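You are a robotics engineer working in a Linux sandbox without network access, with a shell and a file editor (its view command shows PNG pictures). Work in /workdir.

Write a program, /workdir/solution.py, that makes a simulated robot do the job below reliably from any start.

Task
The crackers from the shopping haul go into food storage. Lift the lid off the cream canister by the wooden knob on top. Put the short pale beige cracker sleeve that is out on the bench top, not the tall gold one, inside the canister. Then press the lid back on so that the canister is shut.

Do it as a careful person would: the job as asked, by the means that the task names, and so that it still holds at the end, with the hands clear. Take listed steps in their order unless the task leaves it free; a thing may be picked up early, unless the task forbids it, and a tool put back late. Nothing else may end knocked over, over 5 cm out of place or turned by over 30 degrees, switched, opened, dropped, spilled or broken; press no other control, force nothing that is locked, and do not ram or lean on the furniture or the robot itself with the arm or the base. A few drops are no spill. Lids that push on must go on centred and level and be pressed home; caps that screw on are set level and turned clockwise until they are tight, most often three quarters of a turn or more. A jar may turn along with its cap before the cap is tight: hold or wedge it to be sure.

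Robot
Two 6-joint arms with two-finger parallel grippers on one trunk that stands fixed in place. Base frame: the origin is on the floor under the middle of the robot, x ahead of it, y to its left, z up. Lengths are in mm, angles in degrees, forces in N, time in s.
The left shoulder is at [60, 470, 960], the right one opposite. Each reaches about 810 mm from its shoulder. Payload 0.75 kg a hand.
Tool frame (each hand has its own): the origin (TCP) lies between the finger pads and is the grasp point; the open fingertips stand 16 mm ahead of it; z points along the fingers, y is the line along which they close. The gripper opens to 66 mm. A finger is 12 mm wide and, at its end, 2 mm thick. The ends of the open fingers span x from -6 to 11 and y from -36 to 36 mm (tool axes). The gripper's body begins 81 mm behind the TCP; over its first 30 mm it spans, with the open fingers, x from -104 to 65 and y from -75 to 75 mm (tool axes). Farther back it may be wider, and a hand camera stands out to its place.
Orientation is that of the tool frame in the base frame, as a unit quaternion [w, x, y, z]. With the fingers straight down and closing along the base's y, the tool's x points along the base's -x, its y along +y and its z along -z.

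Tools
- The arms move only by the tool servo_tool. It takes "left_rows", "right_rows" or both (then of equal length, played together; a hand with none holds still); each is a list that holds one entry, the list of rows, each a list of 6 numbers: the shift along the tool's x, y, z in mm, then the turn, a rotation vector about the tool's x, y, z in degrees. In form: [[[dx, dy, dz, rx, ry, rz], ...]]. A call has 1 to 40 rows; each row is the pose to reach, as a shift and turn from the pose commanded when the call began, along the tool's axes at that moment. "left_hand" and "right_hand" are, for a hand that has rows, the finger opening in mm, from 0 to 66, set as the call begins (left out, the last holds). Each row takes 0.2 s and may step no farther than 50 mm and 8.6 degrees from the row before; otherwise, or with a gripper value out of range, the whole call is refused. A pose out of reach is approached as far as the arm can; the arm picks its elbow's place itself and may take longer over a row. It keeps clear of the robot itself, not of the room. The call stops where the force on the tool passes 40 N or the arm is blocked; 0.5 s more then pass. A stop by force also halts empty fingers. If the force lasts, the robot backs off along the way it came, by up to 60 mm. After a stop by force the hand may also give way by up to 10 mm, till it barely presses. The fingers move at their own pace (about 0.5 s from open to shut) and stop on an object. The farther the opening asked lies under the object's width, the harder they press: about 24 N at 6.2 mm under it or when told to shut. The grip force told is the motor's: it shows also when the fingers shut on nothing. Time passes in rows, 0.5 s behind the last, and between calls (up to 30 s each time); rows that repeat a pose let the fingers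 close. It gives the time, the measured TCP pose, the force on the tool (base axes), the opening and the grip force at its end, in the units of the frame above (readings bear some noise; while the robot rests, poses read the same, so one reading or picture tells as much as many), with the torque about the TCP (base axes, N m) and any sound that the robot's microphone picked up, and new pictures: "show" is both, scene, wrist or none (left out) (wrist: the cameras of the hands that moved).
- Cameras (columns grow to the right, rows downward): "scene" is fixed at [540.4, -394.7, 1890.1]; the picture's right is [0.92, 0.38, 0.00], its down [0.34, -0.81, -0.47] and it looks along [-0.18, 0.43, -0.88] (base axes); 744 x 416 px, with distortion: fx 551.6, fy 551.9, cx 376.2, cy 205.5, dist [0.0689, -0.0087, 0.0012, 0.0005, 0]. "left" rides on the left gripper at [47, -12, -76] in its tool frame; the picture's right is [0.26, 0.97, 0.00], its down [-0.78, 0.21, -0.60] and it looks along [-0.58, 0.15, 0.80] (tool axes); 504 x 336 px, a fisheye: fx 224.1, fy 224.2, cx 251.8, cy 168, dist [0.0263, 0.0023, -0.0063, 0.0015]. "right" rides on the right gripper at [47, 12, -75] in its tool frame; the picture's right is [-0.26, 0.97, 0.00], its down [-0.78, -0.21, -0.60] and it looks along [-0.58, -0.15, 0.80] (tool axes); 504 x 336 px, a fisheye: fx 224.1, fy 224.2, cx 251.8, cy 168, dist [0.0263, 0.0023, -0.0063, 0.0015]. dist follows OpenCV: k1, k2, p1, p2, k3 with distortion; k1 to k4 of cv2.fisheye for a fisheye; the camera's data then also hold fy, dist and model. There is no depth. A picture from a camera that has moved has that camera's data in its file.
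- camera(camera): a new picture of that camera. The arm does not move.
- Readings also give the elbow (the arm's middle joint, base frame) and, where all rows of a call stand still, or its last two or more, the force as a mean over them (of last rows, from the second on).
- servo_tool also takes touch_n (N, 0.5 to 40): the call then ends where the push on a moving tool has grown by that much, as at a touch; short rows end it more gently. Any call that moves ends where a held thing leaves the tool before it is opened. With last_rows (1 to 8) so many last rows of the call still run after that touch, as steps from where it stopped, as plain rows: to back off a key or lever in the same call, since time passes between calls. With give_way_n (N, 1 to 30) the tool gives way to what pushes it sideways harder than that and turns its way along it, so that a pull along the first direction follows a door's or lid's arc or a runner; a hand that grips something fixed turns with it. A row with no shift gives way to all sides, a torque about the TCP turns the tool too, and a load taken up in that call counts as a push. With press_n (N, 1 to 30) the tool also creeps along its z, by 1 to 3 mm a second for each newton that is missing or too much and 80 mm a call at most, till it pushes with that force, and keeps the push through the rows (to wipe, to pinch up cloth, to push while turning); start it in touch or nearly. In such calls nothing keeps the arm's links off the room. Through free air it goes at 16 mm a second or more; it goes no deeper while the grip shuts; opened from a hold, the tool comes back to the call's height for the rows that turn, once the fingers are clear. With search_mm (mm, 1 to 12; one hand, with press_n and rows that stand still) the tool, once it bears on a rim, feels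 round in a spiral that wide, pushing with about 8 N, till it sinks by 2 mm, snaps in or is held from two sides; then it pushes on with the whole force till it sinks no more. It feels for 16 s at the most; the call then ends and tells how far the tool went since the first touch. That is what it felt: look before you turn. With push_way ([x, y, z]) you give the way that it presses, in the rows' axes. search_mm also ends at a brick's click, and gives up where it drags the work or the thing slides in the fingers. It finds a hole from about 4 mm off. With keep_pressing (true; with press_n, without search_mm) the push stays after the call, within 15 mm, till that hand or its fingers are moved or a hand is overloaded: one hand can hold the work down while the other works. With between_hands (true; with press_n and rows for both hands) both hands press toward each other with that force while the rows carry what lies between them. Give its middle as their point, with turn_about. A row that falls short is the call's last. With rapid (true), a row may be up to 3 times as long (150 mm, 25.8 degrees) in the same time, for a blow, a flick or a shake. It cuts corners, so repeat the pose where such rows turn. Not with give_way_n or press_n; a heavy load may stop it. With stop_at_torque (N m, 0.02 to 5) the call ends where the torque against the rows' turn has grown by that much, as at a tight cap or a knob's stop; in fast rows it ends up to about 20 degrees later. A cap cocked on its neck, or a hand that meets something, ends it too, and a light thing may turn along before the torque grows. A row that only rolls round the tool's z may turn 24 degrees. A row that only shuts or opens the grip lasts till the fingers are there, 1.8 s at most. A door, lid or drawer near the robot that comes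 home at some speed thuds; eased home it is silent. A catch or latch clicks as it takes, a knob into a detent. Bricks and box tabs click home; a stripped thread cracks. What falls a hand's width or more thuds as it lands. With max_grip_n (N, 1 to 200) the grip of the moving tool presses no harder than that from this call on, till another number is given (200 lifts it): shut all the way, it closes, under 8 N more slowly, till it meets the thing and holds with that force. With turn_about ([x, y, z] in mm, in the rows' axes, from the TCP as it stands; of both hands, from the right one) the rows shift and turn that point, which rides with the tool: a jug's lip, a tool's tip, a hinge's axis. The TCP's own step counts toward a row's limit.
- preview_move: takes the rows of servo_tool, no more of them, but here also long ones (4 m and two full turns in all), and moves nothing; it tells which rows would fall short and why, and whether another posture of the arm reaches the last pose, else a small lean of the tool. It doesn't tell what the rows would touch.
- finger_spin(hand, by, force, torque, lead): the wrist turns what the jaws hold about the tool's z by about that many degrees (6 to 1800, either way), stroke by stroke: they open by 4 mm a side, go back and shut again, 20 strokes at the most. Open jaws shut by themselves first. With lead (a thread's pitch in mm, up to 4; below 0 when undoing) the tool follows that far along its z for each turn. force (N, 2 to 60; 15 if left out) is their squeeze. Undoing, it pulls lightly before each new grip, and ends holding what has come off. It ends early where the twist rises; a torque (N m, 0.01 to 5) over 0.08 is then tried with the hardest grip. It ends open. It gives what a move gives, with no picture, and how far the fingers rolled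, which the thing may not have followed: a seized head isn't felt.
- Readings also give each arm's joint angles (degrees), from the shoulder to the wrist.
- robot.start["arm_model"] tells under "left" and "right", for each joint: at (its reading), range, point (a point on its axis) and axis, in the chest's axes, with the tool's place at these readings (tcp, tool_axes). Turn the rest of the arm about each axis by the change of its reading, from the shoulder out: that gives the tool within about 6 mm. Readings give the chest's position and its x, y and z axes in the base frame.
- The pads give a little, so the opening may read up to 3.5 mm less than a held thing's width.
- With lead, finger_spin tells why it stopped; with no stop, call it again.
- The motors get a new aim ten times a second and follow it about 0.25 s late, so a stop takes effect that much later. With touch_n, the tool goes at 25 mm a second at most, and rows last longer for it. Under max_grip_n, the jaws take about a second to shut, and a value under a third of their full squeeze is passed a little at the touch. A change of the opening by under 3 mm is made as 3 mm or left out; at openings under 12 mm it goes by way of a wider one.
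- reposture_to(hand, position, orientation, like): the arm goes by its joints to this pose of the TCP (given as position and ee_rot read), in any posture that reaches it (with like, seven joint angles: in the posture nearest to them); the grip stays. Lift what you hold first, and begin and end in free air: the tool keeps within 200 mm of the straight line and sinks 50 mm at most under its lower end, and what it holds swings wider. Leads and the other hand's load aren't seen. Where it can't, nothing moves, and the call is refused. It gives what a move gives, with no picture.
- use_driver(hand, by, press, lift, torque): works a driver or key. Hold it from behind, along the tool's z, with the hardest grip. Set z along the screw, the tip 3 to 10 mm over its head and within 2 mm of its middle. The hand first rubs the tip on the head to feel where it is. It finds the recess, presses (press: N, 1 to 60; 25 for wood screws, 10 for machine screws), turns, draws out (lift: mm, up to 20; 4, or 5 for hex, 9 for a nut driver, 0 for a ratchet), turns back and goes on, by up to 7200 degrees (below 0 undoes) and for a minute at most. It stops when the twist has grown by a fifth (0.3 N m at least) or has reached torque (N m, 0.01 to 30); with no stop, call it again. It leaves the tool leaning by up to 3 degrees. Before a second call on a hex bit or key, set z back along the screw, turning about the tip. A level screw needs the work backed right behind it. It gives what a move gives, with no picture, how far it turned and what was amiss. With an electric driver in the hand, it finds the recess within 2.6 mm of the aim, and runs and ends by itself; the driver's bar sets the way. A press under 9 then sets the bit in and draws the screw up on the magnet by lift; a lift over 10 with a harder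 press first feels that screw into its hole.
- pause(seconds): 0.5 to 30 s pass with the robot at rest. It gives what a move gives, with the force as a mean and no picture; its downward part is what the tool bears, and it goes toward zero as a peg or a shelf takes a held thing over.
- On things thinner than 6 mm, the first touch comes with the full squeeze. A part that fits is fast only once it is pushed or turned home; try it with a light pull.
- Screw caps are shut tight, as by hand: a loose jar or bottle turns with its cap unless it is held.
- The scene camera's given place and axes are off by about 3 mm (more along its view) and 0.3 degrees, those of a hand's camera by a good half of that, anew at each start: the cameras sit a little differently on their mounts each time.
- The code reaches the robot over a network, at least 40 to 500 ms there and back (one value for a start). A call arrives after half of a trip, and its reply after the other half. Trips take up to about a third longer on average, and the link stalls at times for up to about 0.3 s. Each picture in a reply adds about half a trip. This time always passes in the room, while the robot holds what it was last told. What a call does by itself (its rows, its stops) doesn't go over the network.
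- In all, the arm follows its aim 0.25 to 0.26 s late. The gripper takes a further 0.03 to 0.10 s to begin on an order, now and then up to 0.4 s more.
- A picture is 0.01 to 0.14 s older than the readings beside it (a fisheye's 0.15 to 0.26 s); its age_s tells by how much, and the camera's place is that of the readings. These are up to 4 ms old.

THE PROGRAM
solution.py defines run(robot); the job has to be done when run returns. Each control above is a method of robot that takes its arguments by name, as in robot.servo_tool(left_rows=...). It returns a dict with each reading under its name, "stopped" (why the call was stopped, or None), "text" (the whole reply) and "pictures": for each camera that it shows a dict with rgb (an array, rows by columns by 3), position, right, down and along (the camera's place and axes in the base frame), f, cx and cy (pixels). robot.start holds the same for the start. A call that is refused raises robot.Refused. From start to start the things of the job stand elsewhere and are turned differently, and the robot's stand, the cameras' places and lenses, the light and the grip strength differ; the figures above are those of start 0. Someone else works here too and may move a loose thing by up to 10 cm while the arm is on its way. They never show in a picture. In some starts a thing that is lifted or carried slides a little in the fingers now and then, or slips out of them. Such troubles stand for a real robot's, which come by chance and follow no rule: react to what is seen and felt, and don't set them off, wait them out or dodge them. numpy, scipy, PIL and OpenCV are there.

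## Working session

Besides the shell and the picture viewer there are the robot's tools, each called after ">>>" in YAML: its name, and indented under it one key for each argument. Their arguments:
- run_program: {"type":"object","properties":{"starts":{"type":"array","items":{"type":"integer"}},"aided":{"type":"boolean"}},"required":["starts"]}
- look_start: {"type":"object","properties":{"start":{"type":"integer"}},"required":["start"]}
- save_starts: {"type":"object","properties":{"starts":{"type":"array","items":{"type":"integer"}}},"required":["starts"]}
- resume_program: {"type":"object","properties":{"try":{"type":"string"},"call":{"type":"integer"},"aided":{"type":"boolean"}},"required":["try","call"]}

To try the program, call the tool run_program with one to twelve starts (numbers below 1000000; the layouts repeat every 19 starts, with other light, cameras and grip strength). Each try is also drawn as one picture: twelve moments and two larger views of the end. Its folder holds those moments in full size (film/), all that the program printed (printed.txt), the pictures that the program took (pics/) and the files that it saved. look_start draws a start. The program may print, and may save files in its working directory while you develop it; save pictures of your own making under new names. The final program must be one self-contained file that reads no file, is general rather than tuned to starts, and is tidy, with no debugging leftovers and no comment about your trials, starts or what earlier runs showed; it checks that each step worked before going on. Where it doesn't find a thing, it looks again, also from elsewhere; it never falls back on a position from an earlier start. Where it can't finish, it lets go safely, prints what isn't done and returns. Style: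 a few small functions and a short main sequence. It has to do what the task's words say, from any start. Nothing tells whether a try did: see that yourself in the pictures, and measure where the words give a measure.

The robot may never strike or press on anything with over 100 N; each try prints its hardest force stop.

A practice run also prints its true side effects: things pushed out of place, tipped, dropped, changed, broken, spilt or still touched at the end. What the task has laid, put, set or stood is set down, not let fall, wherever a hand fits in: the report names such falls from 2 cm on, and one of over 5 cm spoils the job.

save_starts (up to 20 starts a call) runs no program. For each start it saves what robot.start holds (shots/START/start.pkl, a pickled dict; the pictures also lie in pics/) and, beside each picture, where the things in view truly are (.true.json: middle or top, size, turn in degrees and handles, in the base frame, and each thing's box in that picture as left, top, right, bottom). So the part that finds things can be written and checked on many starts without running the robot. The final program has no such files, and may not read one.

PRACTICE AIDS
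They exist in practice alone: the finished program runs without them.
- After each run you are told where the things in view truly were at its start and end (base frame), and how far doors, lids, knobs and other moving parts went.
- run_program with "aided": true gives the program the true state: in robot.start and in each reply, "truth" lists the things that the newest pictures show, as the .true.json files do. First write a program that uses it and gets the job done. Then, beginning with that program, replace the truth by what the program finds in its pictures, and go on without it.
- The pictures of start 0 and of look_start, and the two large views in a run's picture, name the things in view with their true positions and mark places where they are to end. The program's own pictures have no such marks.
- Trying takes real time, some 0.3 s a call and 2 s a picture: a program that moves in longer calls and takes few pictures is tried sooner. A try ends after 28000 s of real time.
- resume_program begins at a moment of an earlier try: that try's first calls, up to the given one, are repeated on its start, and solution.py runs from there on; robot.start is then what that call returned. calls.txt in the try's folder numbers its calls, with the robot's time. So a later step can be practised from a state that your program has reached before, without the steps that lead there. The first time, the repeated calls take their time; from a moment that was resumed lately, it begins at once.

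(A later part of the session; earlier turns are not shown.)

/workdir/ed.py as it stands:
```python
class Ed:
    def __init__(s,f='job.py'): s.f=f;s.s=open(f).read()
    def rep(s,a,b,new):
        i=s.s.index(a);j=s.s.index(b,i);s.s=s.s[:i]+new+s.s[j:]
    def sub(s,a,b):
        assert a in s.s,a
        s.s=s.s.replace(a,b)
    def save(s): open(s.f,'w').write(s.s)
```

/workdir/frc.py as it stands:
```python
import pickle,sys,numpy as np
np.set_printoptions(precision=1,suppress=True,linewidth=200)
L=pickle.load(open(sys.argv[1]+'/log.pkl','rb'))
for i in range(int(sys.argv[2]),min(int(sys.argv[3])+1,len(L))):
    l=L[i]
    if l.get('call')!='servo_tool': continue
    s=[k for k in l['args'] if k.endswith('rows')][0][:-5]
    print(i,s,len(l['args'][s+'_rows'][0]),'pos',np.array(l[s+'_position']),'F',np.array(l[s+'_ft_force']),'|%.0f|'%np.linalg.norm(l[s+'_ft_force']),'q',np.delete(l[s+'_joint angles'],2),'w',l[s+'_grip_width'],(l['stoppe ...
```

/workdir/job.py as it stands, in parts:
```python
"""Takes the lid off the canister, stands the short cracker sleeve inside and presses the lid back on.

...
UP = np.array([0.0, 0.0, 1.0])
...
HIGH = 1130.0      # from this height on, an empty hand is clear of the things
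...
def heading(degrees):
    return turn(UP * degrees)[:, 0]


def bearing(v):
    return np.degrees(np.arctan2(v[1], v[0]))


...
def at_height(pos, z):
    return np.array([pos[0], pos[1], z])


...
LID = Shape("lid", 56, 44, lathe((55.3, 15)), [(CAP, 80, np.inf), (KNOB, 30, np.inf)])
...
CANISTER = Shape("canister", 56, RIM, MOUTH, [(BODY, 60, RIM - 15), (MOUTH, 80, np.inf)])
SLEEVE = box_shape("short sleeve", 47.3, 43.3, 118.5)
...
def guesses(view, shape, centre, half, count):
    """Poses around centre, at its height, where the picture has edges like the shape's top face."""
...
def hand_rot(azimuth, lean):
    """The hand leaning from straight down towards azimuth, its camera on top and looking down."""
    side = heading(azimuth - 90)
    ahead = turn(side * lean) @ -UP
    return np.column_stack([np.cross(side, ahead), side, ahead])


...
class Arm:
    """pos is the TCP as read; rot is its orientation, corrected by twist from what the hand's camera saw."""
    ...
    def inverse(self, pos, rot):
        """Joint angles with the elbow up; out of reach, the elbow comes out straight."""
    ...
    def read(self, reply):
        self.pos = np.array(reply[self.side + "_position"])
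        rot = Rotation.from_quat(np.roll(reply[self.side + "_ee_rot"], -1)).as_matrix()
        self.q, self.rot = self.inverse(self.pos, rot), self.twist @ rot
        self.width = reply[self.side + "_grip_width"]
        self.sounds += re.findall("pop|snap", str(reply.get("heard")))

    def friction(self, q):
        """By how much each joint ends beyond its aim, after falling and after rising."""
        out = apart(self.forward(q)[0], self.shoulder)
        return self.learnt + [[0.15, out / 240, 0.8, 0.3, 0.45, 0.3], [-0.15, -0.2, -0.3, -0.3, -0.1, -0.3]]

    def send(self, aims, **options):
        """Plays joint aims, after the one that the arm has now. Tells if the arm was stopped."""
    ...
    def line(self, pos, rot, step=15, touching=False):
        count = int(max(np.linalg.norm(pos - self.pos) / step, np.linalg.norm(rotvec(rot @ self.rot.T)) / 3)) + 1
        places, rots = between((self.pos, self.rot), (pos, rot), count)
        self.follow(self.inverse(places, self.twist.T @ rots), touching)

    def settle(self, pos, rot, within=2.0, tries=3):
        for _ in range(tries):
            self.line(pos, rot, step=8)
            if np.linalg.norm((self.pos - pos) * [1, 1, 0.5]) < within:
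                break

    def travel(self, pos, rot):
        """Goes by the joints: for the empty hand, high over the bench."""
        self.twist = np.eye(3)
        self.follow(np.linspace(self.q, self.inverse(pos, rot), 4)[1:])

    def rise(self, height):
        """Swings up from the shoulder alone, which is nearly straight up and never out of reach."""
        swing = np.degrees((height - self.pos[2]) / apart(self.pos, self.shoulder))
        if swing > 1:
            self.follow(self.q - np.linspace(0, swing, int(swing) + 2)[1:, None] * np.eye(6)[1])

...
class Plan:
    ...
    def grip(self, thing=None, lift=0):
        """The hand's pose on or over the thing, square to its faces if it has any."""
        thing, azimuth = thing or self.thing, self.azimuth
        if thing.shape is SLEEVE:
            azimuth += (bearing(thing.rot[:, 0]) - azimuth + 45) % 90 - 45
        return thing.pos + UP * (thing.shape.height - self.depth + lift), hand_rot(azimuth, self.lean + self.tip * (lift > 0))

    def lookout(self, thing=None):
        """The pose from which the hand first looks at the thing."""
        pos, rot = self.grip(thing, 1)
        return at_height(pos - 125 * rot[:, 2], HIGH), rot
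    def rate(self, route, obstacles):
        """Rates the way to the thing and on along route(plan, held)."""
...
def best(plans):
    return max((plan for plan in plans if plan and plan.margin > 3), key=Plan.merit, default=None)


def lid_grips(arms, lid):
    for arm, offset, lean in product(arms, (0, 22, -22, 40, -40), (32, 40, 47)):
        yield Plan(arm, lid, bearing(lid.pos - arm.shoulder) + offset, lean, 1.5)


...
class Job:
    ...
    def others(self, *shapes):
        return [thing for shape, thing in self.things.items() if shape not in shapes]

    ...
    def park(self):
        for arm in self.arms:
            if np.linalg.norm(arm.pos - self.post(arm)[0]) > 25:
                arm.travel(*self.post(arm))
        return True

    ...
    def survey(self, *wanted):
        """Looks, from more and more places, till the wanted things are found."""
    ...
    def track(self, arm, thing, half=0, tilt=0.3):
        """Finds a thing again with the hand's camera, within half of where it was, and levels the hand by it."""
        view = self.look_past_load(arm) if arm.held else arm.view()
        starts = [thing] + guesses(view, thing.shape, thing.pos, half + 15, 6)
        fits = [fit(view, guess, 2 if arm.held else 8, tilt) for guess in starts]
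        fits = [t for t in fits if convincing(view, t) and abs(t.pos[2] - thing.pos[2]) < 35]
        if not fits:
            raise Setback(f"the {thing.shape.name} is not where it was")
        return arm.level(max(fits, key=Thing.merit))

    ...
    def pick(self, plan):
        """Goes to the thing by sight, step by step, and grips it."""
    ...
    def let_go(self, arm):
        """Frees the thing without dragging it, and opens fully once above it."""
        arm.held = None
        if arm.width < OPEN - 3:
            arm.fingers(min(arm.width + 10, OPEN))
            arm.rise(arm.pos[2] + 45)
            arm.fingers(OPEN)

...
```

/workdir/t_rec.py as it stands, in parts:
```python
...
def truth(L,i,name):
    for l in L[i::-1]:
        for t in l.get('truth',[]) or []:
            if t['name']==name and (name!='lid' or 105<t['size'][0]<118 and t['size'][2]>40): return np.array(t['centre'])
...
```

View /workdir/view/a.png

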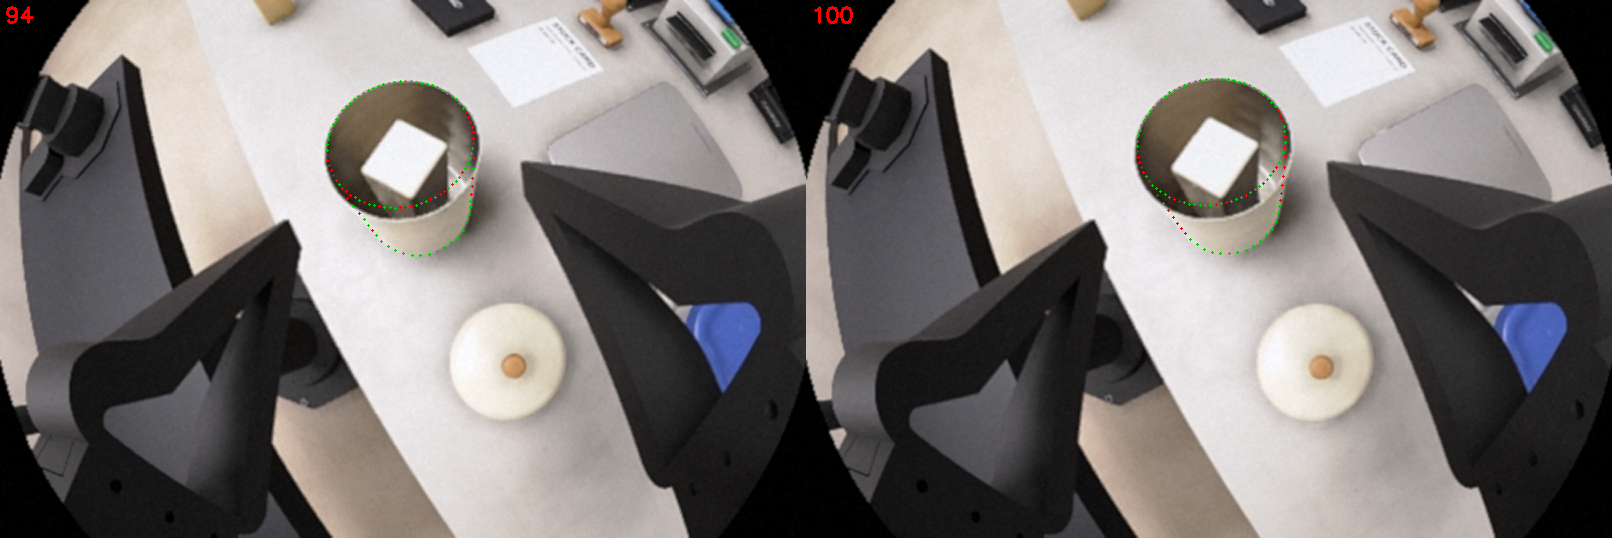

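```bash
cd /workdir; python - <<'E'
from ed import Ed
e=Ed()
e.sub('''        starts = [thing] + guesses(view, thing.shape, thing.pos, half + 15, 6)
''','''        starts = [thing] + [guess for rise in (0, 15, -15) for guess in guesses(view, thing.shape, thing.pos + UP * rise, half + 15, 4)]
''')
e.sub('''        thing, azimuth = thing or self.thing, self.azimuth
        if thing.shape is SLEEVE:
            azimuth += (bearing(thing.rot[:, 0]) - azimuth + 45) % 90 - 45
        return thing.pos + UP * (thing.shape.height - self.depth + lift), hand_rot(azimuth, self.lean + self.tip * (lift > 0))
''','''        thing, azimuth = thing or self.thing, self.azimuth
        pos = thing.pos + UP * (thing.shape.height - self.depth + lift)
        if thing.shape is SLEEVE:
            azimuth += (bearing(thing.rot[:, 0]) - azimuth + 45) % 90 - 45
        else:      # the fingertips reach past the knob, but not down to the lid
            pos -= 3.5 * hand_rot(azimuth, self.lean)[:, 2]
        return pos, hand_rot(azimuth, self.lean + self.tip * (lift > 0))
''')
e.sub("lean, 1.5)","lean, 5.2)")
e.save()
E
cat > exp3.py <<'E'
import numpy as np, job as J, devrun
from job import *
def entry(robot):
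    job=Job(robot);job.survey(LID,CANISTER);lid=job.things[LID]
    arm=job.arms[1]
    plan=best(replace(g,goal=lid.pos).rate(shifting_route,job.others(LID,CANISTER)) for g in lid_grips([arm],lid))
    job.pick(plan);rot=arm.rot;home=arm.pos.copy()
    def tr():
        robot.camera(camera='scene');a,b=robot.truth('lid'),robot.truth('canister')
        return np.array(a['centre'])-[*b['centre'][:2],1003],np.array(b['centre']),a['tilt']
    for k,(r,ang) in enumerate([(2.5,0),(2.5,90),(2.5,180),(2.5,270),(4,45),(4,135),(4,225),(4,315),(6,0),(6,180)]):
        arm.line(at_height(arm.pos,home[2]+26),rot,step=3,touching=True)
        d,c,t=tr()
        if d[2]<14: print('not lifted',d);break
        want=r*heading(ang)+UP*16
        arm.settle(arm.pos+want-d,rot,within=1.0,tries=3)
        d,c,t=tr();p0=arm.pos.copy()
        way=(arm.rot.T@-UP).round(3).tolist()
        t0=robot.log[-1]['t']
        rep=robot.servo_tool(right_rows=[[[0]*6]*3],press_n=12,search_mm=6,push_way=way)
        arm.read(rep);arm.aim=arm.q-arm.friction(arm.q).mean(0)
        d2,c2,t2=tr()
        print(k,'off',d,t,'->',d2,t2,'can moved',c2-c,'tcp',arm.pos-p0,'dt %.0f'%(rep['t']-t0),rep.get('heard'),'F',rep['right_ft_force'],'w',arm.width,'|',(rep['stopped'] or '')[:200])
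        if k==0: print(rep['text'][:500])
        if arm.width<12: break
    job.let_go(arm);arm.rise(HIGH)
def run(robot): devrun.run(robot,entry)
E
cat > solution.py <<'E'
import sys
sys.path.insert(0,'/workdir')
from exp3 import run
E
```

```text
(no output)
```

>>> run_program:
  starts: [21,3]
  aided: true

```text
start 21: the program ran to its end; ended at 75 s after 25 calls; force stops 0; side effects: canister/cap is still touched; picture: runs/015_start21/film.png
truly, at the start (base frame, mm): canister middle [501.0, -45.0, 927.0], turned -90.0 degrees; chicken cracker sleeve middle [481.0, 155.0, 920.0], turned -90.0 degrees; butter cracker sleeve middle [491.0, 325.0, 959.0], turned -90.0 degrees; lid middle [501.0, -45.0, 1003.0], turned -90.0 degrees
truly, at the end (base frame, mm): canister middle [502.0, -46.0, 927.0], turned -90.0 degrees; chicken cracker sleeve middle [481.0, 155.0, 920.0], turned -90.0 degrees; lid middle [504.0, -45.0, 1017.0], turned -90.0 degrees; bench scale tare button middle [664.0, -205.0, 879.0], slid to -0.0 (shut 0.0, open 2.0); stock card middle [725.0, 40.0, 860.0], turned -93.0 degrees; bench scale middle [750.0, -150.0, 869.0], turned -90.0 degrees; butter cracker sleeve middle [491.0, 325.0, 959.0], turned -90.0 degrees; clip middle [712.0, -265.0, 928.0], turned to 0.0 degrees (shut 0.0, open 100.0); ink pad lid middle [683.0, 175.0, 876.0], turned to -0.0 degrees (shut 0.0, open 180.0); ink pad middle [684.0, 175.0, 865.0], turned -90.0 degrees; rubber stamp middle [835.0, 40.0, 899.0], turned -90.0 degrees; coin middle [705.0, 265.0, 861.0], turned 110.0 degrees; coin middle [670.0, 290.0, 861.0], turned 60.0 degrees; large food tub lid middle [720.0, -410.0, 936.0], turned -87.0 degrees; print key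 middle [939.0, -76.0, 947.0], slid to -0.0 (shut 0.0, open 3.0); coin middle [740.0, 290.0, 861.0], turned 160.0 degrees
truly, parts that move: bench scale tare button slides from 0 (shut) to 2 (open) mm: -0 at the start, -0 to -0 on the way, -0 at the end; clip turns from 0 (shut) to 100 (open) degrees: 0 at the start, 0 to 0 on the way, 0 at the end; ink pad lid turns from 0 (shut) to 180 (open) degrees: -0 at the start, -0 to -0 on the way, -0 at the end; print key slides from 0 (shut) to 3 (open) mm: -0 at the start, -0 to -0 on the way, -0 at the end
CRASH KeyError: 't'

start 3: the program ran to its end; ended at 69 s after 24 calls; force stops 0; side effects: canister/cap is still touched; picture: runs/015_start3/film.png
truly, at the start (base frame, mm): canister middle [551.0, -95.0, 927.0], turned -90.0 degrees; chicken cracker sleeve middle [531.0, 105.0, 920.0], turned -90.0 degrees; lid middle [551.0, -95.0, 1003.0], turned -90.0 degrees; butter cracker sleeve middle [541.0, 275.0, 959.0], turned -90.0 degrees
truly, at the end (base frame, mm): canister middle [548.0, -95.0, 927.0], turned -90.0 degrees; chicken cracker sleeve middle [531.0, 105.0, 920.0], turned -90.0 degrees; lid middle [550.0, -95.0, 1019.0], turned -89.0 degrees; bench scale tare button middle [714.0, -255.0, 879.0], slid to -0.0 (shut 0.0, open 2.0); stock card middle [775.0, -10.0, 860.0], turned -93.0 degrees; bench scale middle [800.0, -200.0, 869.0], turned -90.0 degrees; clip middle [762.0, -315.0, 928.0], turned to 0.0 degrees (shut 0.0, open 100.0); ink pad lid middle [733.0, 125.0, 876.0], turned to -0.0 degrees (shut 0.0, open 180.0); ink pad middle [734.0, 125.0, 865.0], turned -90.0 degrees; butter cracker sleeve middle [541.0, 275.0, 959.0], turned -90.0 degrees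; rubber stamp middle [885.0, -10.0, 899.0], turned -90.0 degrees; coin middle [755.0, 215.0, 861.0], turned 110.0 degrees; coin middle [720.0, 240.0, 861.0], turned 60.0 degrees; large food tub lid middle [770.0, -460.0, 936.0], turned -87.0 degrees
truly, parts that move: bench scale tare button slides from 0 (shut) to 2 (open) mm: -0 at the start, -0 to -0 on the way, -0 at the end; clip turns from 0 (shut) to 100 (open) degrees: 0 at the start, 0 to 0 on the way, 0 at the end; ink pad lid turns from 0 (shut) to 180 (open) degrees: -0 at the start, -0 to -0 on the way, -0 at the end
CRASH KeyError: 't'
```

```bash
cd /workdir; python - <<'E'
import pickle
L=pickle.load(open('runs/015_start3/log.pkl','rb'))
print([k for k in L[-2]]); print(L[-2]['text'][:700])
E
sed -i "s/t0=robot.log\[-1\]\['t'\]/t0=robot.log[-2]['t']/" exp3.py
```

```text
['stopped', 'text', 't', 'left_position', 'left_ee_rot', 'left_ft_force', 'left_mean force', 'left_torque', 'left_grip_width', 'left_finger_force', 'left_joint angles', 'left_elbow', 'right_position', 'right_ee_rot', 'right_ft_force', 'right_mean force', 'right_torque', 'right_grip_width', 'right_finger_force', 'right_joint angles', 'right_elbow', "right joints allow a turn about the tool's z of", 'chest position', 'chest axes', 'truth', 'pictures', 'call', 'args']
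t: 69.1
left_position: [288.2, 378.3, 1196.6]
left_ee_rot: [0.059, 0.873, -0.121, 0.468]
left_ft_force: [-2.1, 1.0, -0.4]
left_mean force: [-1.24, 1.6, -0.76]
left_torque: [0.02, 0.03, -0.02]
left_grip_width: 66.0
left_finger_force: 0.0
left_joint angles: [35.8, -50.8, 0.0, 118.9, -20.3, 59.0, -158.1]
left_elbow: [-98.1, 583.9, 1195.9]
right_position: [546.1, -95.5, 1037.7]
right_ee_rot: [-0.187, 0.789, 0.461, 0.36]
right_ft_force: [4.1, 3.5, 5.4]
right_mean force: [2.86, 2.34, 6.35]
right_torque: [-0.25, 0.23, 0.13]
right_grip_width: 18.8
right_finger_force: 26.5
right_joint angles: [31.5, 24.7, 0.0, 72.2, 29.3, 42.2, 136.2]
right_elbow: [213.1, -376.0, 1208.0]
right joints allow a turn abo
```

>>> run_program:
  starts: [21,3]
  aided: true

```text
start 21: the program ran to its end; ended at 173 s after 61 calls; force stops 0; side effects: canister/cap is still touched; picture: runs/016_start21/film.png
truly, at the start (base frame, mm): canister middle [501.0, -45.0, 927.0], turned -90.0 degrees; chicken cracker sleeve middle [481.0, 155.0, 920.0], turned -90.0 degrees; butter cracker sleeve middle [491.0, 325.0, 959.0], turned -90.0 degrees; lid middle [501.0, -45.0, 1003.0], turned -90.0 degrees
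truly, at the end (base frame, mm): canister middle [506.0, -24.0, 927.0], turned -86.0 degrees; chicken cracker sleeve middle [481.0, 155.0, 920.0], turned -90.0 degrees; lid middle [507.0, -24.0, 1007.0], turned -85.0 degrees; stock card middle [725.0, 40.0, 860.0], turned -93.0 degrees; bench scale tare button middle [664.0, -205.0, 879.0], slid to -0.0 (shut 0.0, open 2.0); ink pad lid middle [683.0, 175.0, 876.0], turned to -0.0 degrees (shut 0.0, open 180.0); ink pad middle [684.0, 175.0, 865.0], turned -90.0 degrees; bench scale middle [750.0, -150.0, 869.0], turned -90.0 degrees; butter cracker sleeve middle [491.0, 325.0, 959.0], turned -90.0 degrees; clip middle [712.0, -265.0, 928.0], turned to 0.0 degrees (shut 0.0, open 100.0); rubber stamp middle [835.0, 40.0, 899.0], turned -90.0 degrees; coin middle [705.0, 265.0, 861.0], turned 110.0 degrees; coin middle [670.0, 290.0, 861.0], turned 60.0 degrees; coin middle [740.0, 290.0, 861.0], turned 160.0 degrees; print key middle [939.0, -76.0, 947.0], slid to -0.0 (shut 0.0, open 3.0); cash key middle [845.0, 254.0, 915.0], slid to -0.0 (shut 0.0, open 3.0)
truly, parts that move: bench scale tare button slides from 0 (shut) to 2 (open) mm: -0 at the start, -0 to -0 on the way, -0 at the end; clip turns from 0 (shut) to 100 (open) degrees: 0 at the start, 0 to 0 on the way, 0 at the end; ink pad lid turns from 0 (shut) to 180 (open) degrees: -0 at the start, -0 to -0 on the way, -0 at the end; print key slides from 0 (shut) to 3 (open) mm: -0 at the start, -0 to -0 on the way, -0 at the end; cash key slides from 0 (shut) to 3 (open) mm: -0 at the start, -0 to -0 on the way, -0 at the end
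0 off [ 2.  0. 14.] 0 -> [2. 0. 1.] 2 can moved [3. 2. 2.] tcp [  2.9   3.2 -13.5] dt 6 snap F [0.1, 0.0, 0.2] w 17.6 | stopped in row 3 (right hand): it sank and bears again, or is held from two sides; the commanded pose is now the measured one
t: 79.1
left_position: [288.4, 383.9, 1196.9]
left_ee_rot: [0.062, 0.876, -0.108, 0.466]
left_ft_force: [-0.5, 0.7, -3.1]
left_mean force: [-1.55, 0.9, -0.98]
left_torque: [-0.15, -0.39, -0.07]
left_grip_width: 66.0
left_finger_force: 0.1
left_joint angles: [33.0, -51.2, 0.0, 118.9, -17.7, 58.7, -159.7]
left_elbow: [-105.0, 577.1, 1194.0]
right_position: [504.1, -42.3, 1014.6]
right_ee_rot: [-0.206, 0.756, 0.511, 0.353]
right_ft_force: [0.1, 0.0, 0.2]
right_mean force: [9.38, 6.7, 12.61]
right_t
1 off [ 1.  1. 14.] 6 -> [0. 0. 0.] 1 can moved [3. 4. 1.] tcp [  0.6   3.2 -13.8] dt 5 snap F [-3.3, -2.0, -2.1] w 17.6 | stopped in row 3 (right hand): it sank and bears again, or is held from two sides; the commanded pose is now the measured one
2 off [-2.  0. 16.] 3 -> [-1.  0.  0.] 0 can moved [1. 8. 0.] tcp [  1.1   7.4 -16.1] dt 11 snap F [10.4, 7.9, 4.9] w 17.6 | stopped in row 3 (right hand): it sank and bears again, or is held from two sides; the commanded pose is now the measured one
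3 off [ 1. -2. 14.] 1 -> [0. 0. 0.] 0 can moved [2. 7. 1.] tcp [  0.    9.8 -15. ] dt 19 snap F [-2.3, -0.9, -1.5] w 17.6 | stopped in row 3 (right hand): it sank and bears again, or is held from two sides; the commanded pose is now the measured one
4 off [ 2.  3. 13.] 7 -> [3. 3. 6.] 8 can moved [4. 6. 0.] tcp [ 4.4  6.9 -8.1] dt 20 None F [-15.9, -7.2, 12.8] w 17.2 | 
not lifted [4. 4. 8.]
CRASH Refused: row 1 steps farther than a row can; nothing moved

start 3: the program ran to its end; ended at 117 s after 45 calls; force stops 0; side effects: none; picture: runs/016_start3/film.png
truly, at the start (base frame, mm): canister middle [551.0, -95.0, 927.0], turned -90.0 degrees; chicken cracker sleeve middle [531.0, 105.0, 920.0], turned -90.0 degrees; lid middle [551.0, -95.0, 1003.0], turned -90.0 degrees; butter cracker sleeve middle [541.0, 275.0, 959.0], turned -90.0 degrees
truly, at the end (base frame, mm): canister middle [553.0, -86.0, 927.0], turned -86.0 degrees; chicken cracker sleeve middle [531.0, 105.0, 920.0], turned -90.0 degrees; lid middle [553.0, -86.0, 1004.0], turned -88.0 degrees; bench scale tare button middle [714.0, -255.0, 879.0], slid to -0.0 (shut 0.0, open 2.0); stock card middle [775.0, -10.0, 860.0], turned -93.0 degrees; bench scale middle [800.0, -200.0, 869.0], turned -90.0 degrees; ink pad lid middle [733.0, 125.0, 876.0], turned to -0.0 degrees (shut 0.0, open 180.0); ink pad middle [734.0, 125.0, 865.0], turned -90.0 degrees; clip middle [762.0, -315.0, 928.0], turned to 0.0 degrees (shut 0.0, open 100.0); butter cracker sleeve middle [541.0, 275.0, 959.0], turned -90.0 degrees; rubber stamp middle [885.0, -10.0, 899.0], turned -90.0 degrees; coin middle [755.0, 215.0, 861.0], turned 110.0 degrees; coin middle [720.0, 240.0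, 861.0], turned 60.0 degrees; coin middle [790.0, 240.0, 861.0], turned 160.0 degrees; large food tub lid middle [770.0, -460.0, 936.0], turned -87.0 degrees; print key middle [989.0, -126.0, 947.0], slid to -0.0 (shut 0.0, open 3.0)
truly, parts that move: bench scale tare button slides from 0 (shut) to 2 (open) mm: -0 at the start, -0 to -0 on the way, -0 at the end; clip turns from 0 (shut) to 100 (open) degrees: 0 at the start, 0 to 0 on the way, 0 at the end; ink pad lid turns from 0 (shut) to 180 (open) degrees: -0 at the start, -0 to -0 on the way, -0 at the end; print key slides from 0 (shut) to 3 (open) mm: -0 at the start, -0 to -0 on the way, -0 at the end
0 off [ 2.  0. 15.] 0 -> [1. 1. 1.] 2 can moved [4. 0. 2.] tcp [  3.5   1.3 -14.7] dt 4 snap F [-3.0, -0.6, -1.5] w 18.2 | stopped in row 3 (right hand): it sank and bears again, or is held from two sides; the commanded pose is now the measured one
t: 73.2
left_position: [288.6, 378.1, 1196.7]
left_ee_rot: [0.059, 0.874, -0.122, 0.467]
left_ft_force: [1.7, 1.9, -1.8]
left_mean force: [-1.15, 1.17, -0.79]
left_torque: [-0.17, -0.24, -0.12]
left_grip_width: 66.0
left_finger_force: 0.0
left_joint angles: [35.0, -50.7, 0.0, 118.8, -19.1, 58.9, -159.3]
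left_elbow: [-98.9, 580.8, 1196.0]
right_position: [550.3, -94.6, 1022.4]
right_ee_rot: [-0.19, 0.781, 0.456, 0.382]
right_ft_force: [-3.0, -0.6, -1.5]
right_mean force: [5.78, 3.38, 11.28]
right
1 off [ 1.  3. 15.] 4 -> [0. 0. 0.] 1 can moved [4. 6. 1.] tcp [  3.    2.3 -15.3] dt 4 snap F [-3.6, -2.2, -1.5] w 18.2 | stopped in row 3 (right hand): it sank and bears again, or is held from two sides; the commanded pose is now the measured one
2 off [ 1.  2. 17.] 5 -> [2. 3. 6.] 8 can moved [ 1. 10.  0.] tcp [  2.6  11.6 -12.5] dt 20 None F [-4.0, -1.8, 17.0] w 17.8 | 
not lifted [4. 4. 7.]
CRASH Refused: row 1 steps farther than a row can; nothing moved
```

```bash
cd /workdir; tail -22 runs/016_start3/dev.txt | cut -c1-170; python frc.py runs/016_start3 40 46; python - <<'E'
import re,glob,numpy as np
for f in sorted(glob.glob('runs/01[2-4]_*/dev.txt')):
    o=[]
    for l in open(f):
        m=re.search(r'settle err \[(.*?)\].*lid (\S+)/\d+ can (\S+)/',l)
        if m:
            e=np.array(m[1].split(),float);a=np.array(m[2].split(','),float);b=np.array(m[3].split(','),float)
            if a[2]>1010 and abs(a-b)[:2].max()<8: o.append((a-b-e)[:2])
    if o: print(f,len(o),np.mean(o,0).round(1),np.std(o,0).round(1))
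E
```

```text
    job.let_go(arm);arm.rise(HIGH)
    ~~~~~~~~~~^^^^^
  File "/workdir/job.py", line 699, in let_go
    arm.fingers(OPEN)
    ~~~~~~~~~~~^^^^^^
  File "/workdir/job.py", line 434, in fingers
    self.send([self.q - self.friction(self.q).mean(0)] * 6, **{self.side + "_hand": opening})
    ~~~~~~~~~^^^^^^^^^^^^^^^^^^^^^^^^^^^^^^^^^^^^^^^^^^^^^^^^^^^^^^^^^^^^^^^^^^^^^^^^^^^^^^^^
  File "/workdir/devrun.py", line 21, in g
    r=f(*a,**k);after(r,time.process_time()-t0,*a,**k);return r
  File "/workdir/job.py", line 382, in send
    reply = self.robot.servo_tool(**{self.side + "_rows": [rows.round(3).tolist()]}, **options)
  File "/workdir/spy.py", line 6, in f
    o=getattr(s.r,n)(**k);o['call']=n;o['args']=k;s.log.append(o);return o
           ~~~~~~~~~~~~^^
Refused: row 1 steps farther than a row can; nothing moved
  | lid 553,-86,1004/0 can 553,-86,927/0 slv 531,105,920/0
 44 end  | lid 553,-86,1004/0 can 553,-86,927/0 slv 531,105,920/0
41 right 11 pos [ 555.7  -77.2 1027. ] F [-4.1 -3.2 11.5] |13| q [ 32.9  29.3  66.3  26.3  43.5 140.3] w 17.5 
43 right 6 pos [ 558.8  -78.  1026. ] F [ 6.3  5.1 18.5] |20| q [ 32.7  29.3  66.7  26.9  42.3 139.8] w 27.7 
44 right 7 pos [ 555.6  -82.4 1032.6] F [16.4 11.4  0.6] |20| q [ 32.7  28.2  67.   25.3  43.4 140.4] w 27.7 
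runs/012_start0/dev.txt 4 [-1.2  0.6] [0.2 0.3]
runs/013_start1/dev.txt 3 [ 0.1 -1.3] [0.4 0. ]
runs/013_start3/dev.txt 6 [ 0.7 -0.7] [0.4 0.2]
runs/013_start4/dev.txt 2 [1.5 0. ] [0.4 0.1]
runs/013_start5/dev.txt 3 [-0.3 -1.8] [0.2 0.3]
runs/013_start6/dev.txt 3 [-0.3 -0.3] [0.3 0.2]
runs/014_start0/dev.txt 1 [ 0.5 -0.9] [0. 0.]
runs/014_start14/dev.txt 3 [-0.1 -0. ] [0.2 0.2]
runs/014_start21/dev.txt 11 [-0.1 -0.5] [0.3 0.3]
runs/014_start3/dev.txt 4 [-0.4 -0.8] [0.3 0.2]
runs/014_start34/dev.txt 12 [ 0.1 -0.8] [0.7 0.5]
runs/014_start4/dev.txt 2 [ 0.4 -0.6] [0.  0.2]
```

```bash
cd /workdir; python - <<'E'
from ed import Ed
e=Ed()
e.sub("going = np.abs(q - mark) > 0.08","going = np.abs(q - mark) > STILL")
e.sub("ROW_STEPS =","STILL = 0.08\nROW_STEPS =")
e.save()
E
cat > exp3.py <<'E'
import numpy as np, job as J, devrun
from job import *
def entry(robot):
    job=Job(robot);job.park()
    arm=job.arms[1]
    rng=np.random.default_rng(0)
    for P in ([500,-45,1090],[400,-145,1090]):
      P=np.array(P,float);rot=hand_rot(bearing(P-arm.shoulder)+22,47)
      arm.travel(P+UP*45,rot)
      for k in range(6):
        J.STILL=0.08
        arm.line(P+UP*45+[*rng.uniform(-40,40,2),0],rot)
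        arm.line(P+UP*45,rot)
        J.STILL=(0.08,0.03)[k%2];o=''
        for lift in (36,29,23,18,10):
            arm.line(P+UP*lift,rot,step=2)
            e=arm.pos-P-UP*lift;o+=' [%4.1f %4.1f %4.1f]'%tuple(e)
        print(J.STILL,o,(arm.q-arm.inverse(P+UP*lift,rot)).round(2).tolist())
    J.STILL=0.08
def run(robot): devrun.run(robot,entry)
E
```

```text
(no output)
```

>>> run_program:
  starts: [21,3]
  aided: true

```text
start 21: the program ran to its end; ended at 80 s after 21 calls; force stops 0; side effects: none; picture: runs/017_start21/film.png
truly, at the start (base frame, mm): canister middle [501.0, -45.0, 927.0], turned -90.0 degrees; chicken cracker sleeve middle [481.0, 155.0, 920.0], turned -90.0 degrees; butter cracker sleeve middle [491.0, 325.0, 959.0], turned -90.0 degrees; lid middle [501.0, -45.0, 1003.0], turned -90.0 degrees
truly, at the end (base frame, mm): chicken cracker sleeve middle [481.0, 155.0, 920.0], turned -90.0 degrees; lid middle [501.0, -45.0, 1003.0], turned -90.0 degrees; butter cracker sleeve middle [491.0, 325.0, 959.0], turned -90.0 degrees; bench scale tare button middle [664.0, -205.0, 879.0], slid to -0.0 (shut 0.0, open 2.0); stock card middle [725.0, 40.0, 860.0], turned -93.0 degrees; clip middle [712.0, -265.0, 928.0], turned to 0.0 degrees (shut 0.0, open 100.0); bench scale middle [750.0, -150.0, 869.0], turned -90.0 degrees; ink pad lid middle [683.0, 175.0, 876.0], turned to -0.0 degrees (shut 0.0, open 180.0); ink pad middle [684.0, 175.0, 865.0], turned -90.0 degrees; rubber stamp middle [835.0, 40.0, 899.0], turned -90.0 degrees; coin middle [705.0, 265.0, 861.0], turned 110.0 degrees
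truly, parts that move: clip turns from 0 (shut) to 100 (open) degrees: 0 at the start, 0 to 0 on the way, 0 at the end; bench scale tare button slides from 0 (shut) to 2 (open) mm: -0 at the start, -0 to -0 on the way, -0 at the end; ink pad lid turns from 0 (shut) to 180 (open) degrees: -0 at the start, -0 to -0 on the way, -0 at the end
0.08  [ 2.2 -0.4  0.7] [-0.9 -0.9  0.5] [ 0.6  1.1  0.9] [-0.3  0.9  1.3] [ 0.1 -0.3 -0.9] [-0.02, 0.26, -0.46, -0.24, 0.62, 0.16]
0.03  [-0.1  0.6  0.4] [-0.3  1.2  2.0] [ 0.2  0.4  1.0] [ 0.8 -0.1 -1.7] [-0.2 -0.5 -0.5] [-0.02, -0.03, 0.07, -0.07, 0.11, 0.15]
CRASH job.Setback: a place is out of the right arm's reach

start 3: the program ran to its end; ended at 76 s after 21 calls; force stops 0; side effects: none; picture: runs/017_start3/film.png
truly, at the start (base frame, mm): canister middle [551.0, -95.0, 927.0], turned -90.0 degrees; chicken cracker sleeve middle [531.0, 105.0, 920.0], turned -90.0 degrees; lid middle [551.0, -95.0, 1003.0], turned -90.0 degrees; butter cracker sleeve middle [541.0, 275.0, 959.0], turned -90.0 degrees
truly, at the end (base frame, mm): canister middle [551.0, -95.0, 927.0], turned -90.0 degrees; chicken cracker sleeve middle [531.0, 105.0, 920.0], turned -90.0 degrees; lid middle [551.0, -95.0, 1003.0], turned -90.0 degrees; butter cracker sleeve middle [541.0, 275.0, 959.0], turned -90.0 degrees; stock card middle [775.0, -10.0, 860.0], turned -93.0 degrees; ink pad lid middle [733.0, 125.0, 876.0], turned to -0.0 degrees (shut 0.0, open 180.0); bench scale tare button middle [714.0, -255.0, 879.0], slid to -0.0 (shut 0.0, open 2.0); ink pad middle [734.0, 125.0, 865.0], turned -90.0 degrees; bench scale middle [800.0, -200.0, 869.0], turned -90.0 degrees; clip middle [762.0, -315.0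, 928.0], turned to 0.0 degrees (shut 0.0, open 100.0); coin middle [720.0, 240.0, 861.0], turned 60.0 degrees; coin middle [755.0, 215.0, 861.0], turned 110.0 degrees; rubber stamp middle [885.0, -10.0, 899.0], turned -90.0 degrees
truly, parts that move: bench scale tare button slides from 0 (shut) to 2 (open) mm: -0 at the start, -0 to -0 on the way, -0 at the end; ink pad lid turns from 0 (shut) to 180 (open) degrees: -0 at the start, -0 to -0 on the way, -0 at the end; clip turns from 0 (shut) to 100 (open) degrees: 0 at the start, 0 to 0 on the way, 0 at the end
0.08  [ 0.2  0.5 -8.3] [-1.3  0.6  0.0] [ 0.3 -1.1  2.0] [ 0.4 -1.4  1.2] [-0.4  0.0  0.2] [0.1, -0.22, 0.36, -0.19, -0.37, 0.09]
0.03  [-1.7  0.3  0.5] [-1.1  1.0  0.8] [-0.4  0.3  0.6] [-0.2 -0.6 -0.7] [-0.4 -0.6 -0.1] [0.02, -0.26, 0.45, -0.06, -0.3, 0.15]
CRASH job.Setback: a place is out of the right arm's reach
```

```bash
cd /workdir; cat > exp3.py <<'E'
import numpy as np, job as J, devrun
from job import *
def entry(robot):
    job=Job(robot);job.park()
    arm=job.arms[1]
    np.set_printoptions(precision=2,suppress=True,linewidth=200)
    for P in ([500,-45,1060],[400,-145,1060]):
      P=np.array(P,float);rot=hand_rot(bearing(P-arm.shoulder)+22,47)
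      arm.travel(P+UP*55,rot)
      for k in range(2):
        arm.line(P+UP*55,rot)
        arm.line(P+UP*45,rot)
        lag=arm.q-arm.aim;last=45;print('dq per 6mm',arm.inverse(P+UP*20,rot)-arm.inverse(P+UP*26,rot),'lag',lag)
        for lift in (39,33,27,21,15,9,3):
            aims=[arm.inverse(P+UP*z,rot)-lag for z in np.linspace(last,lift,4)[1:]];last=lift
            arm.send(aims+aims[-1:]*2)
            print(lift,(arm.pos-P-UP*lift).round(1),arm.q-arm.aim-lag)
def run(robot): devrun.run(robot,entry)
E
```

```text
(no output)
```

>>> run_program:
  starts: [21]
  aided: true

```text
start 21: the program ran to its end; ended at 120 s after 44 calls; force stops 0; side effects: none; picture: runs/018_start21/film.png
truly, at the start (base frame, mm): canister middle [501.0, -45.0, 927.0], turned -90.0 degrees; chicken cracker sleeve middle [481.0, 155.0, 920.0], turned -90.0 degrees; butter cracker sleeve middle [491.0, 325.0, 959.0], turned -90.0 degrees; lid middle [501.0, -45.0, 1003.0], turned -90.0 degrees
truly, at the end (base frame, mm): canister middle [501.0, -45.0, 927.0], turned -90.0 degrees; chicken cracker sleeve middle [481.0, 155.0, 920.0], turned -90.0 degrees; lid middle [501.0, -45.0, 1003.0], turned -90.0 degrees; butter cracker sleeve middle [491.0, 325.0, 959.0], turned -90.0 degrees; bench scale tare button middle [664.0, -205.0, 879.0], slid to -0.0 (shut 0.0, open 2.0); clip middle [712.0, -265.0, 928.0], turned to 0.0 degrees (shut 0.0, open 100.0); bench scale middle [750.0, -150.0, 869.0], turned -90.0 degrees; stock card middle [725.0, 40.0, 860.0], turned -93.0 degrees; large food tub lid middle [720.0, -410.0, 936.0], turned -87.0 degrees
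truly, parts that move: clip turns from 0 (shut) to 100 (open) degrees: 0 at the start, 0 to 0 on the way, 0 at the end; bench scale tare button slides from 0 (shut) to 2 (open) mm: -0 at the start, -0 to -0 on the way, -0 at the end; ink pad lid turns from 0 (shut) to 180 (open) degrees: -0 at the start, -0 to -0 on the way, -0 at the end
dq per 6mm [ 0.   -0.06  1.24  0.41 -1.06 -0.66] lag [ 0.02  2.64 -0.97 -0.86  0.78  0.52]
39 [-0.5 -0.9  0.6] [-0.08 -0.41  0.69  0.32 -0.49 -0.47]
33 [-0.3 -1.   0. ] [-0.11 -0.32  0.61  0.36 -0.38 -0.5 ]
27 [ 0.1 -0.6  2. ] [-0.1  -0.3   0.31  0.33 -0.35 -0.49]
21 [-0.1 -0.6  1.8] [-0.07 -0.37  0.46  0.34 -0.48 -0.42]
15 [-0.9 -0.7  1. ] [-0.03 -0.43  0.64  0.31 -0.44 -0.42]
9 [-0.7 -0.7  2.3] [-0.05 -0.46  0.5   0.34 -0.39 -0.49]
3 [-0.7 -0.7  5. ] [-0.09 -0.6   0.34  0.49 -0.32 -0.58]
dq per 6mm [ 0.   -0.06  1.24  0.41 -1.06 -0.66] lag [ 0.06  2.65 -0.9  -0.86  0.71  0.65]
39 [-0.2 -0.6  1.1] [ 0.06 -0.38  0.51 -0.2  -0.53 -0.16]
33 [ 0.  -0.2  2.5] [ 0.11 -0.31  0.15 -0.38 -0.37 -0.13]
27 [-0.9 -1.1  0.3] [ 0.06 -0.48  0.74 -0.2  -0.48 -0.45]
21 [-1.3 -1.4  0.9] [ 0.09 -0.74  1.14 -0.16 -0.88 -0.46]
15 [-1.1 -1.1  3.2] [-0.01 -0.69  0.75  0.21 -0.6  -0.8 ]
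9 [-1.  -1.1  5.1] [ 0.03 -0.75  0.49 -0.06 -0.45 -0.55]
3 [-1.  -0.9  7.2] [ 0.06 -0.89  0.43 -0.08 -0.56 -0.46]
dq per 6mm [ 0.    0.16  0.97  0.64 -0.95 -0.89] lag [ 0.21 -0.22 -0.52 -0.96  0.43  0.73]
39 [ 1.2 -1.  -0.1] [-0.11 -0.08  0.18 -0.08 -0.38  0.1 ]
33 [ 1.2 -0.9  0.5] [-0.12 -0.02 -0.06 -0.18 -0.07  0.17]
27 [ 0.8 -0.5 -0.4] [-0.01 -0.06  0.2  -0.09 -0.42  0.08]
21 [ 1.3 -0.6  0.3] [-0.07 -0.01  0.01 -0.12 -0.27  0.11]
15 [ 1.2 -0.6 -0.2] [-0.08  0.03  0.02 -0.13 -0.21  0.13]
9 [ 0.8 -1.  -0.4] [-0.18 -0.03  0.16  0.23 -0.15 -0.36]
3 [ 1.3 -0.9  0. ] [-0.14  0.03 -0.03 -0.11 -0.09 -0.01]
dq per 6mm [ 0.    0.16  0.97  0.64 -0.95 -0.89] lag [-0.05 -0.48 -0.24 -0.88  0.41  0.2 ]
39 [1.3 0.2 0. ] [ 0.04  0.21 -0.32 -0.45  0.04  0.29]
33 [ 1.2  0.1 -0.3] [-0.    0.17 -0.18 -0.24 -0.05  0.2 ]
27 [ 0.7  0.1 -0.3] [ 0.03  0.12 -0.13 -0.26 -0.02  0.16]
21 [ 1.2  0.4 -0.3] [ 0.    0.22 -0.23 -0.18 -0.02  0.02]
15 [ 0.5 -0.1 -0.9] [ 0.02  0.09  0.02 -0.19 -0.12  0.06]
9 [ 1.   0.1 -0.6] [ 0.07  0.14 -0.12 -0.44 -0.16  0.36]
3 [1.3 0.4 0.2] [ 0.02  0.22 -0.35 -0.34  0.07  0.26]
```

```bash
cd /workdir; cat > t_a.py <<'E'
import pickle,numpy as np
from job import *
np.set_printoptions(precision=2,suppress=True,linewidth=200)
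L=pickle.load(open('runs/018_start21/log.pkl','rb'))
class R: start=L[0]
a=Arm(R,'right')
for l in L[5:16]+L[24:33]:
    a.read(l);j=np.delete(l['right_joint angles'],2)
    print(l['right_position'],l['right_ee_rot'],j,a.q-j)
E
python t_a.py
```

```text
[400.4, -216.3, 1211.2] [0.386, -0.34, 0.85, 0.112] [ 36.  -13.4  87.8   1.8  58.3  -8. ] [  0.03  11.28 -11.29  -0.11  -0.06   0.17]
[501.9, -50.2, 1118.7] [-0.198, 0.753, 0.524, 0.345] [ 37.2  24.9  55.9  23.5  57.9 142.4] [ -0.    11.24 -11.3   -0.1    0.15   0.15]
[503.0, -47.2, 1115.3] [-0.212, 0.771, 0.497, 0.337] [ 37.3  25.6  55.4  23.8  57.9 146.4] [  0.02  11.17 -11.14  -0.18  -0.08   0.16]
[501.3, -46.2, 1114.7] [-0.215, 0.77, 0.499, 0.334] [ 37.4  25.6  55.4  24.1  58.2 146.3] [ -0.05  11.25 -11.21  -0.04  -0.03   0.  ]
[500.9, -44.5, 1104.0] [-0.218, 0.77, 0.5, 0.332] [ 37.4  25.6  57.6  25.1  56.4 145. ] [ -0.    11.25 -11.35  -0.14   0.15   0.2 ]
[499.5, -45.9, 1099.6] [-0.218, 0.768, 0.5, 0.337] [ 37.4  24.7  60.1  25.7  54.5 143.9] [ -0.02  11.13 -11.12  -0.09  -0.05   0.08]
[499.7, -46.0, 1093.0] [-0.218, 0.768, 0.5, 0.336] [ 37.4  24.5  61.6  26.   53.3 143.4] [ -0.05  11.3  -11.34   0.02   0.15  -0.09]
[500.1, -45.6, 1089.0] [-0.218, 0.767, 0.5, 0.338] [ 37.4  24.5  62.5  26.4  52.4 142.7] [ -0.04  11.23 -11.25  -0.01  -0.    -0.04]
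[499.9, -45.6, 1082.8] [-0.218, 0.767, 0.499, 0.338] [ 37.4  24.4  63.9  26.8  51.2 142. ] [ -0.02  11.2  -11.25  -0.     0.     0.07]
[499.1, -45.7, 1076.0] [-0.218, 0.768, 0.5, 0.337] [ 37.4  24.3  65.2  27.3  50.2 141.2] [  0.03  11.21 -11.18  -0.11   0.01   0.19]
[499.3, -45.7, 1071.3] [-0.218, 0.767, 0.5, 0.338] [ 37.4  24.2  66.3  27.8  49.2 140.5] [  0.01  11.27 -11.27  -0.14   0.03   0.15]
[499.0, -46.1, 1074.1] [-0.215, 0.765, 0.502, 0.341] [ 37.5  23.9  66.4  27.4  49.  140.4] [ -0.01  11.28 -11.38  -0.14   0.17   0.19]
[499.0, -45.9, 1070.2] [-0.215, 0.764, 0.501, 0.343] [ 37.5  23.8  67.4  27.8  48.  139.8] [  0.02  11.26 -11.33  -0.11   0.06   0.19]
[398.2, -145.6, 1115.7] [-0.216, 0.769, 0.5, 0.335] [ 34.5  -4.1  96.3  30.1  49.4 136.5] [ -0.02  11.24 -11.25  -0.06   0.07   0.1 ]
[400.6, -144.8, 1119.8] [-0.217, 0.771, 0.493, 0.339] [ 34.4  -4.   95.7  30.   49.1 137.5] [  0.09  11.23 -11.28  -0.19   0.15   0.13]
[400.4, -145.7, 1104.3] [-0.216, 0.772, 0.495, 0.335] [ 34.4  -3.8  98.1  30.8  47.4 135.7] [ -0.01  11.3  -11.26   0.02   0.08   0.13]
[401.2, -146.0, 1098.9] [-0.215, 0.771, 0.495, 0.337] [ 34.4  -3.6  99.   31.3  46.3 134.9] [ -0.07  11.16 -11.13   0.07   0.03  -0.06]
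[401.2, -145.9, 1093.5] [-0.215, 0.771, 0.496, 0.336] [ 34.4  -3.5  99.9  31.8  45.6 134. ] [ -0.08  11.25 -11.25   0.05   0.07   0.08]
[400.8, -145.5, 1086.6] [-0.215, 0.771, 0.496, 0.337] [ 34.3  -3.3 101.1  32.7  44.5 132.9] [  0.12  11.14 -11.19  -0.17  -0.14   0.23]
[401.3, -145.6, 1081.3] [-0.215, 0.771, 0.496, 0.337] [ 34.3  -3.2 101.9  33.2  43.6 132.1] [  0.06  11.25 -11.2   -0.07  -0.04   0.18]
```

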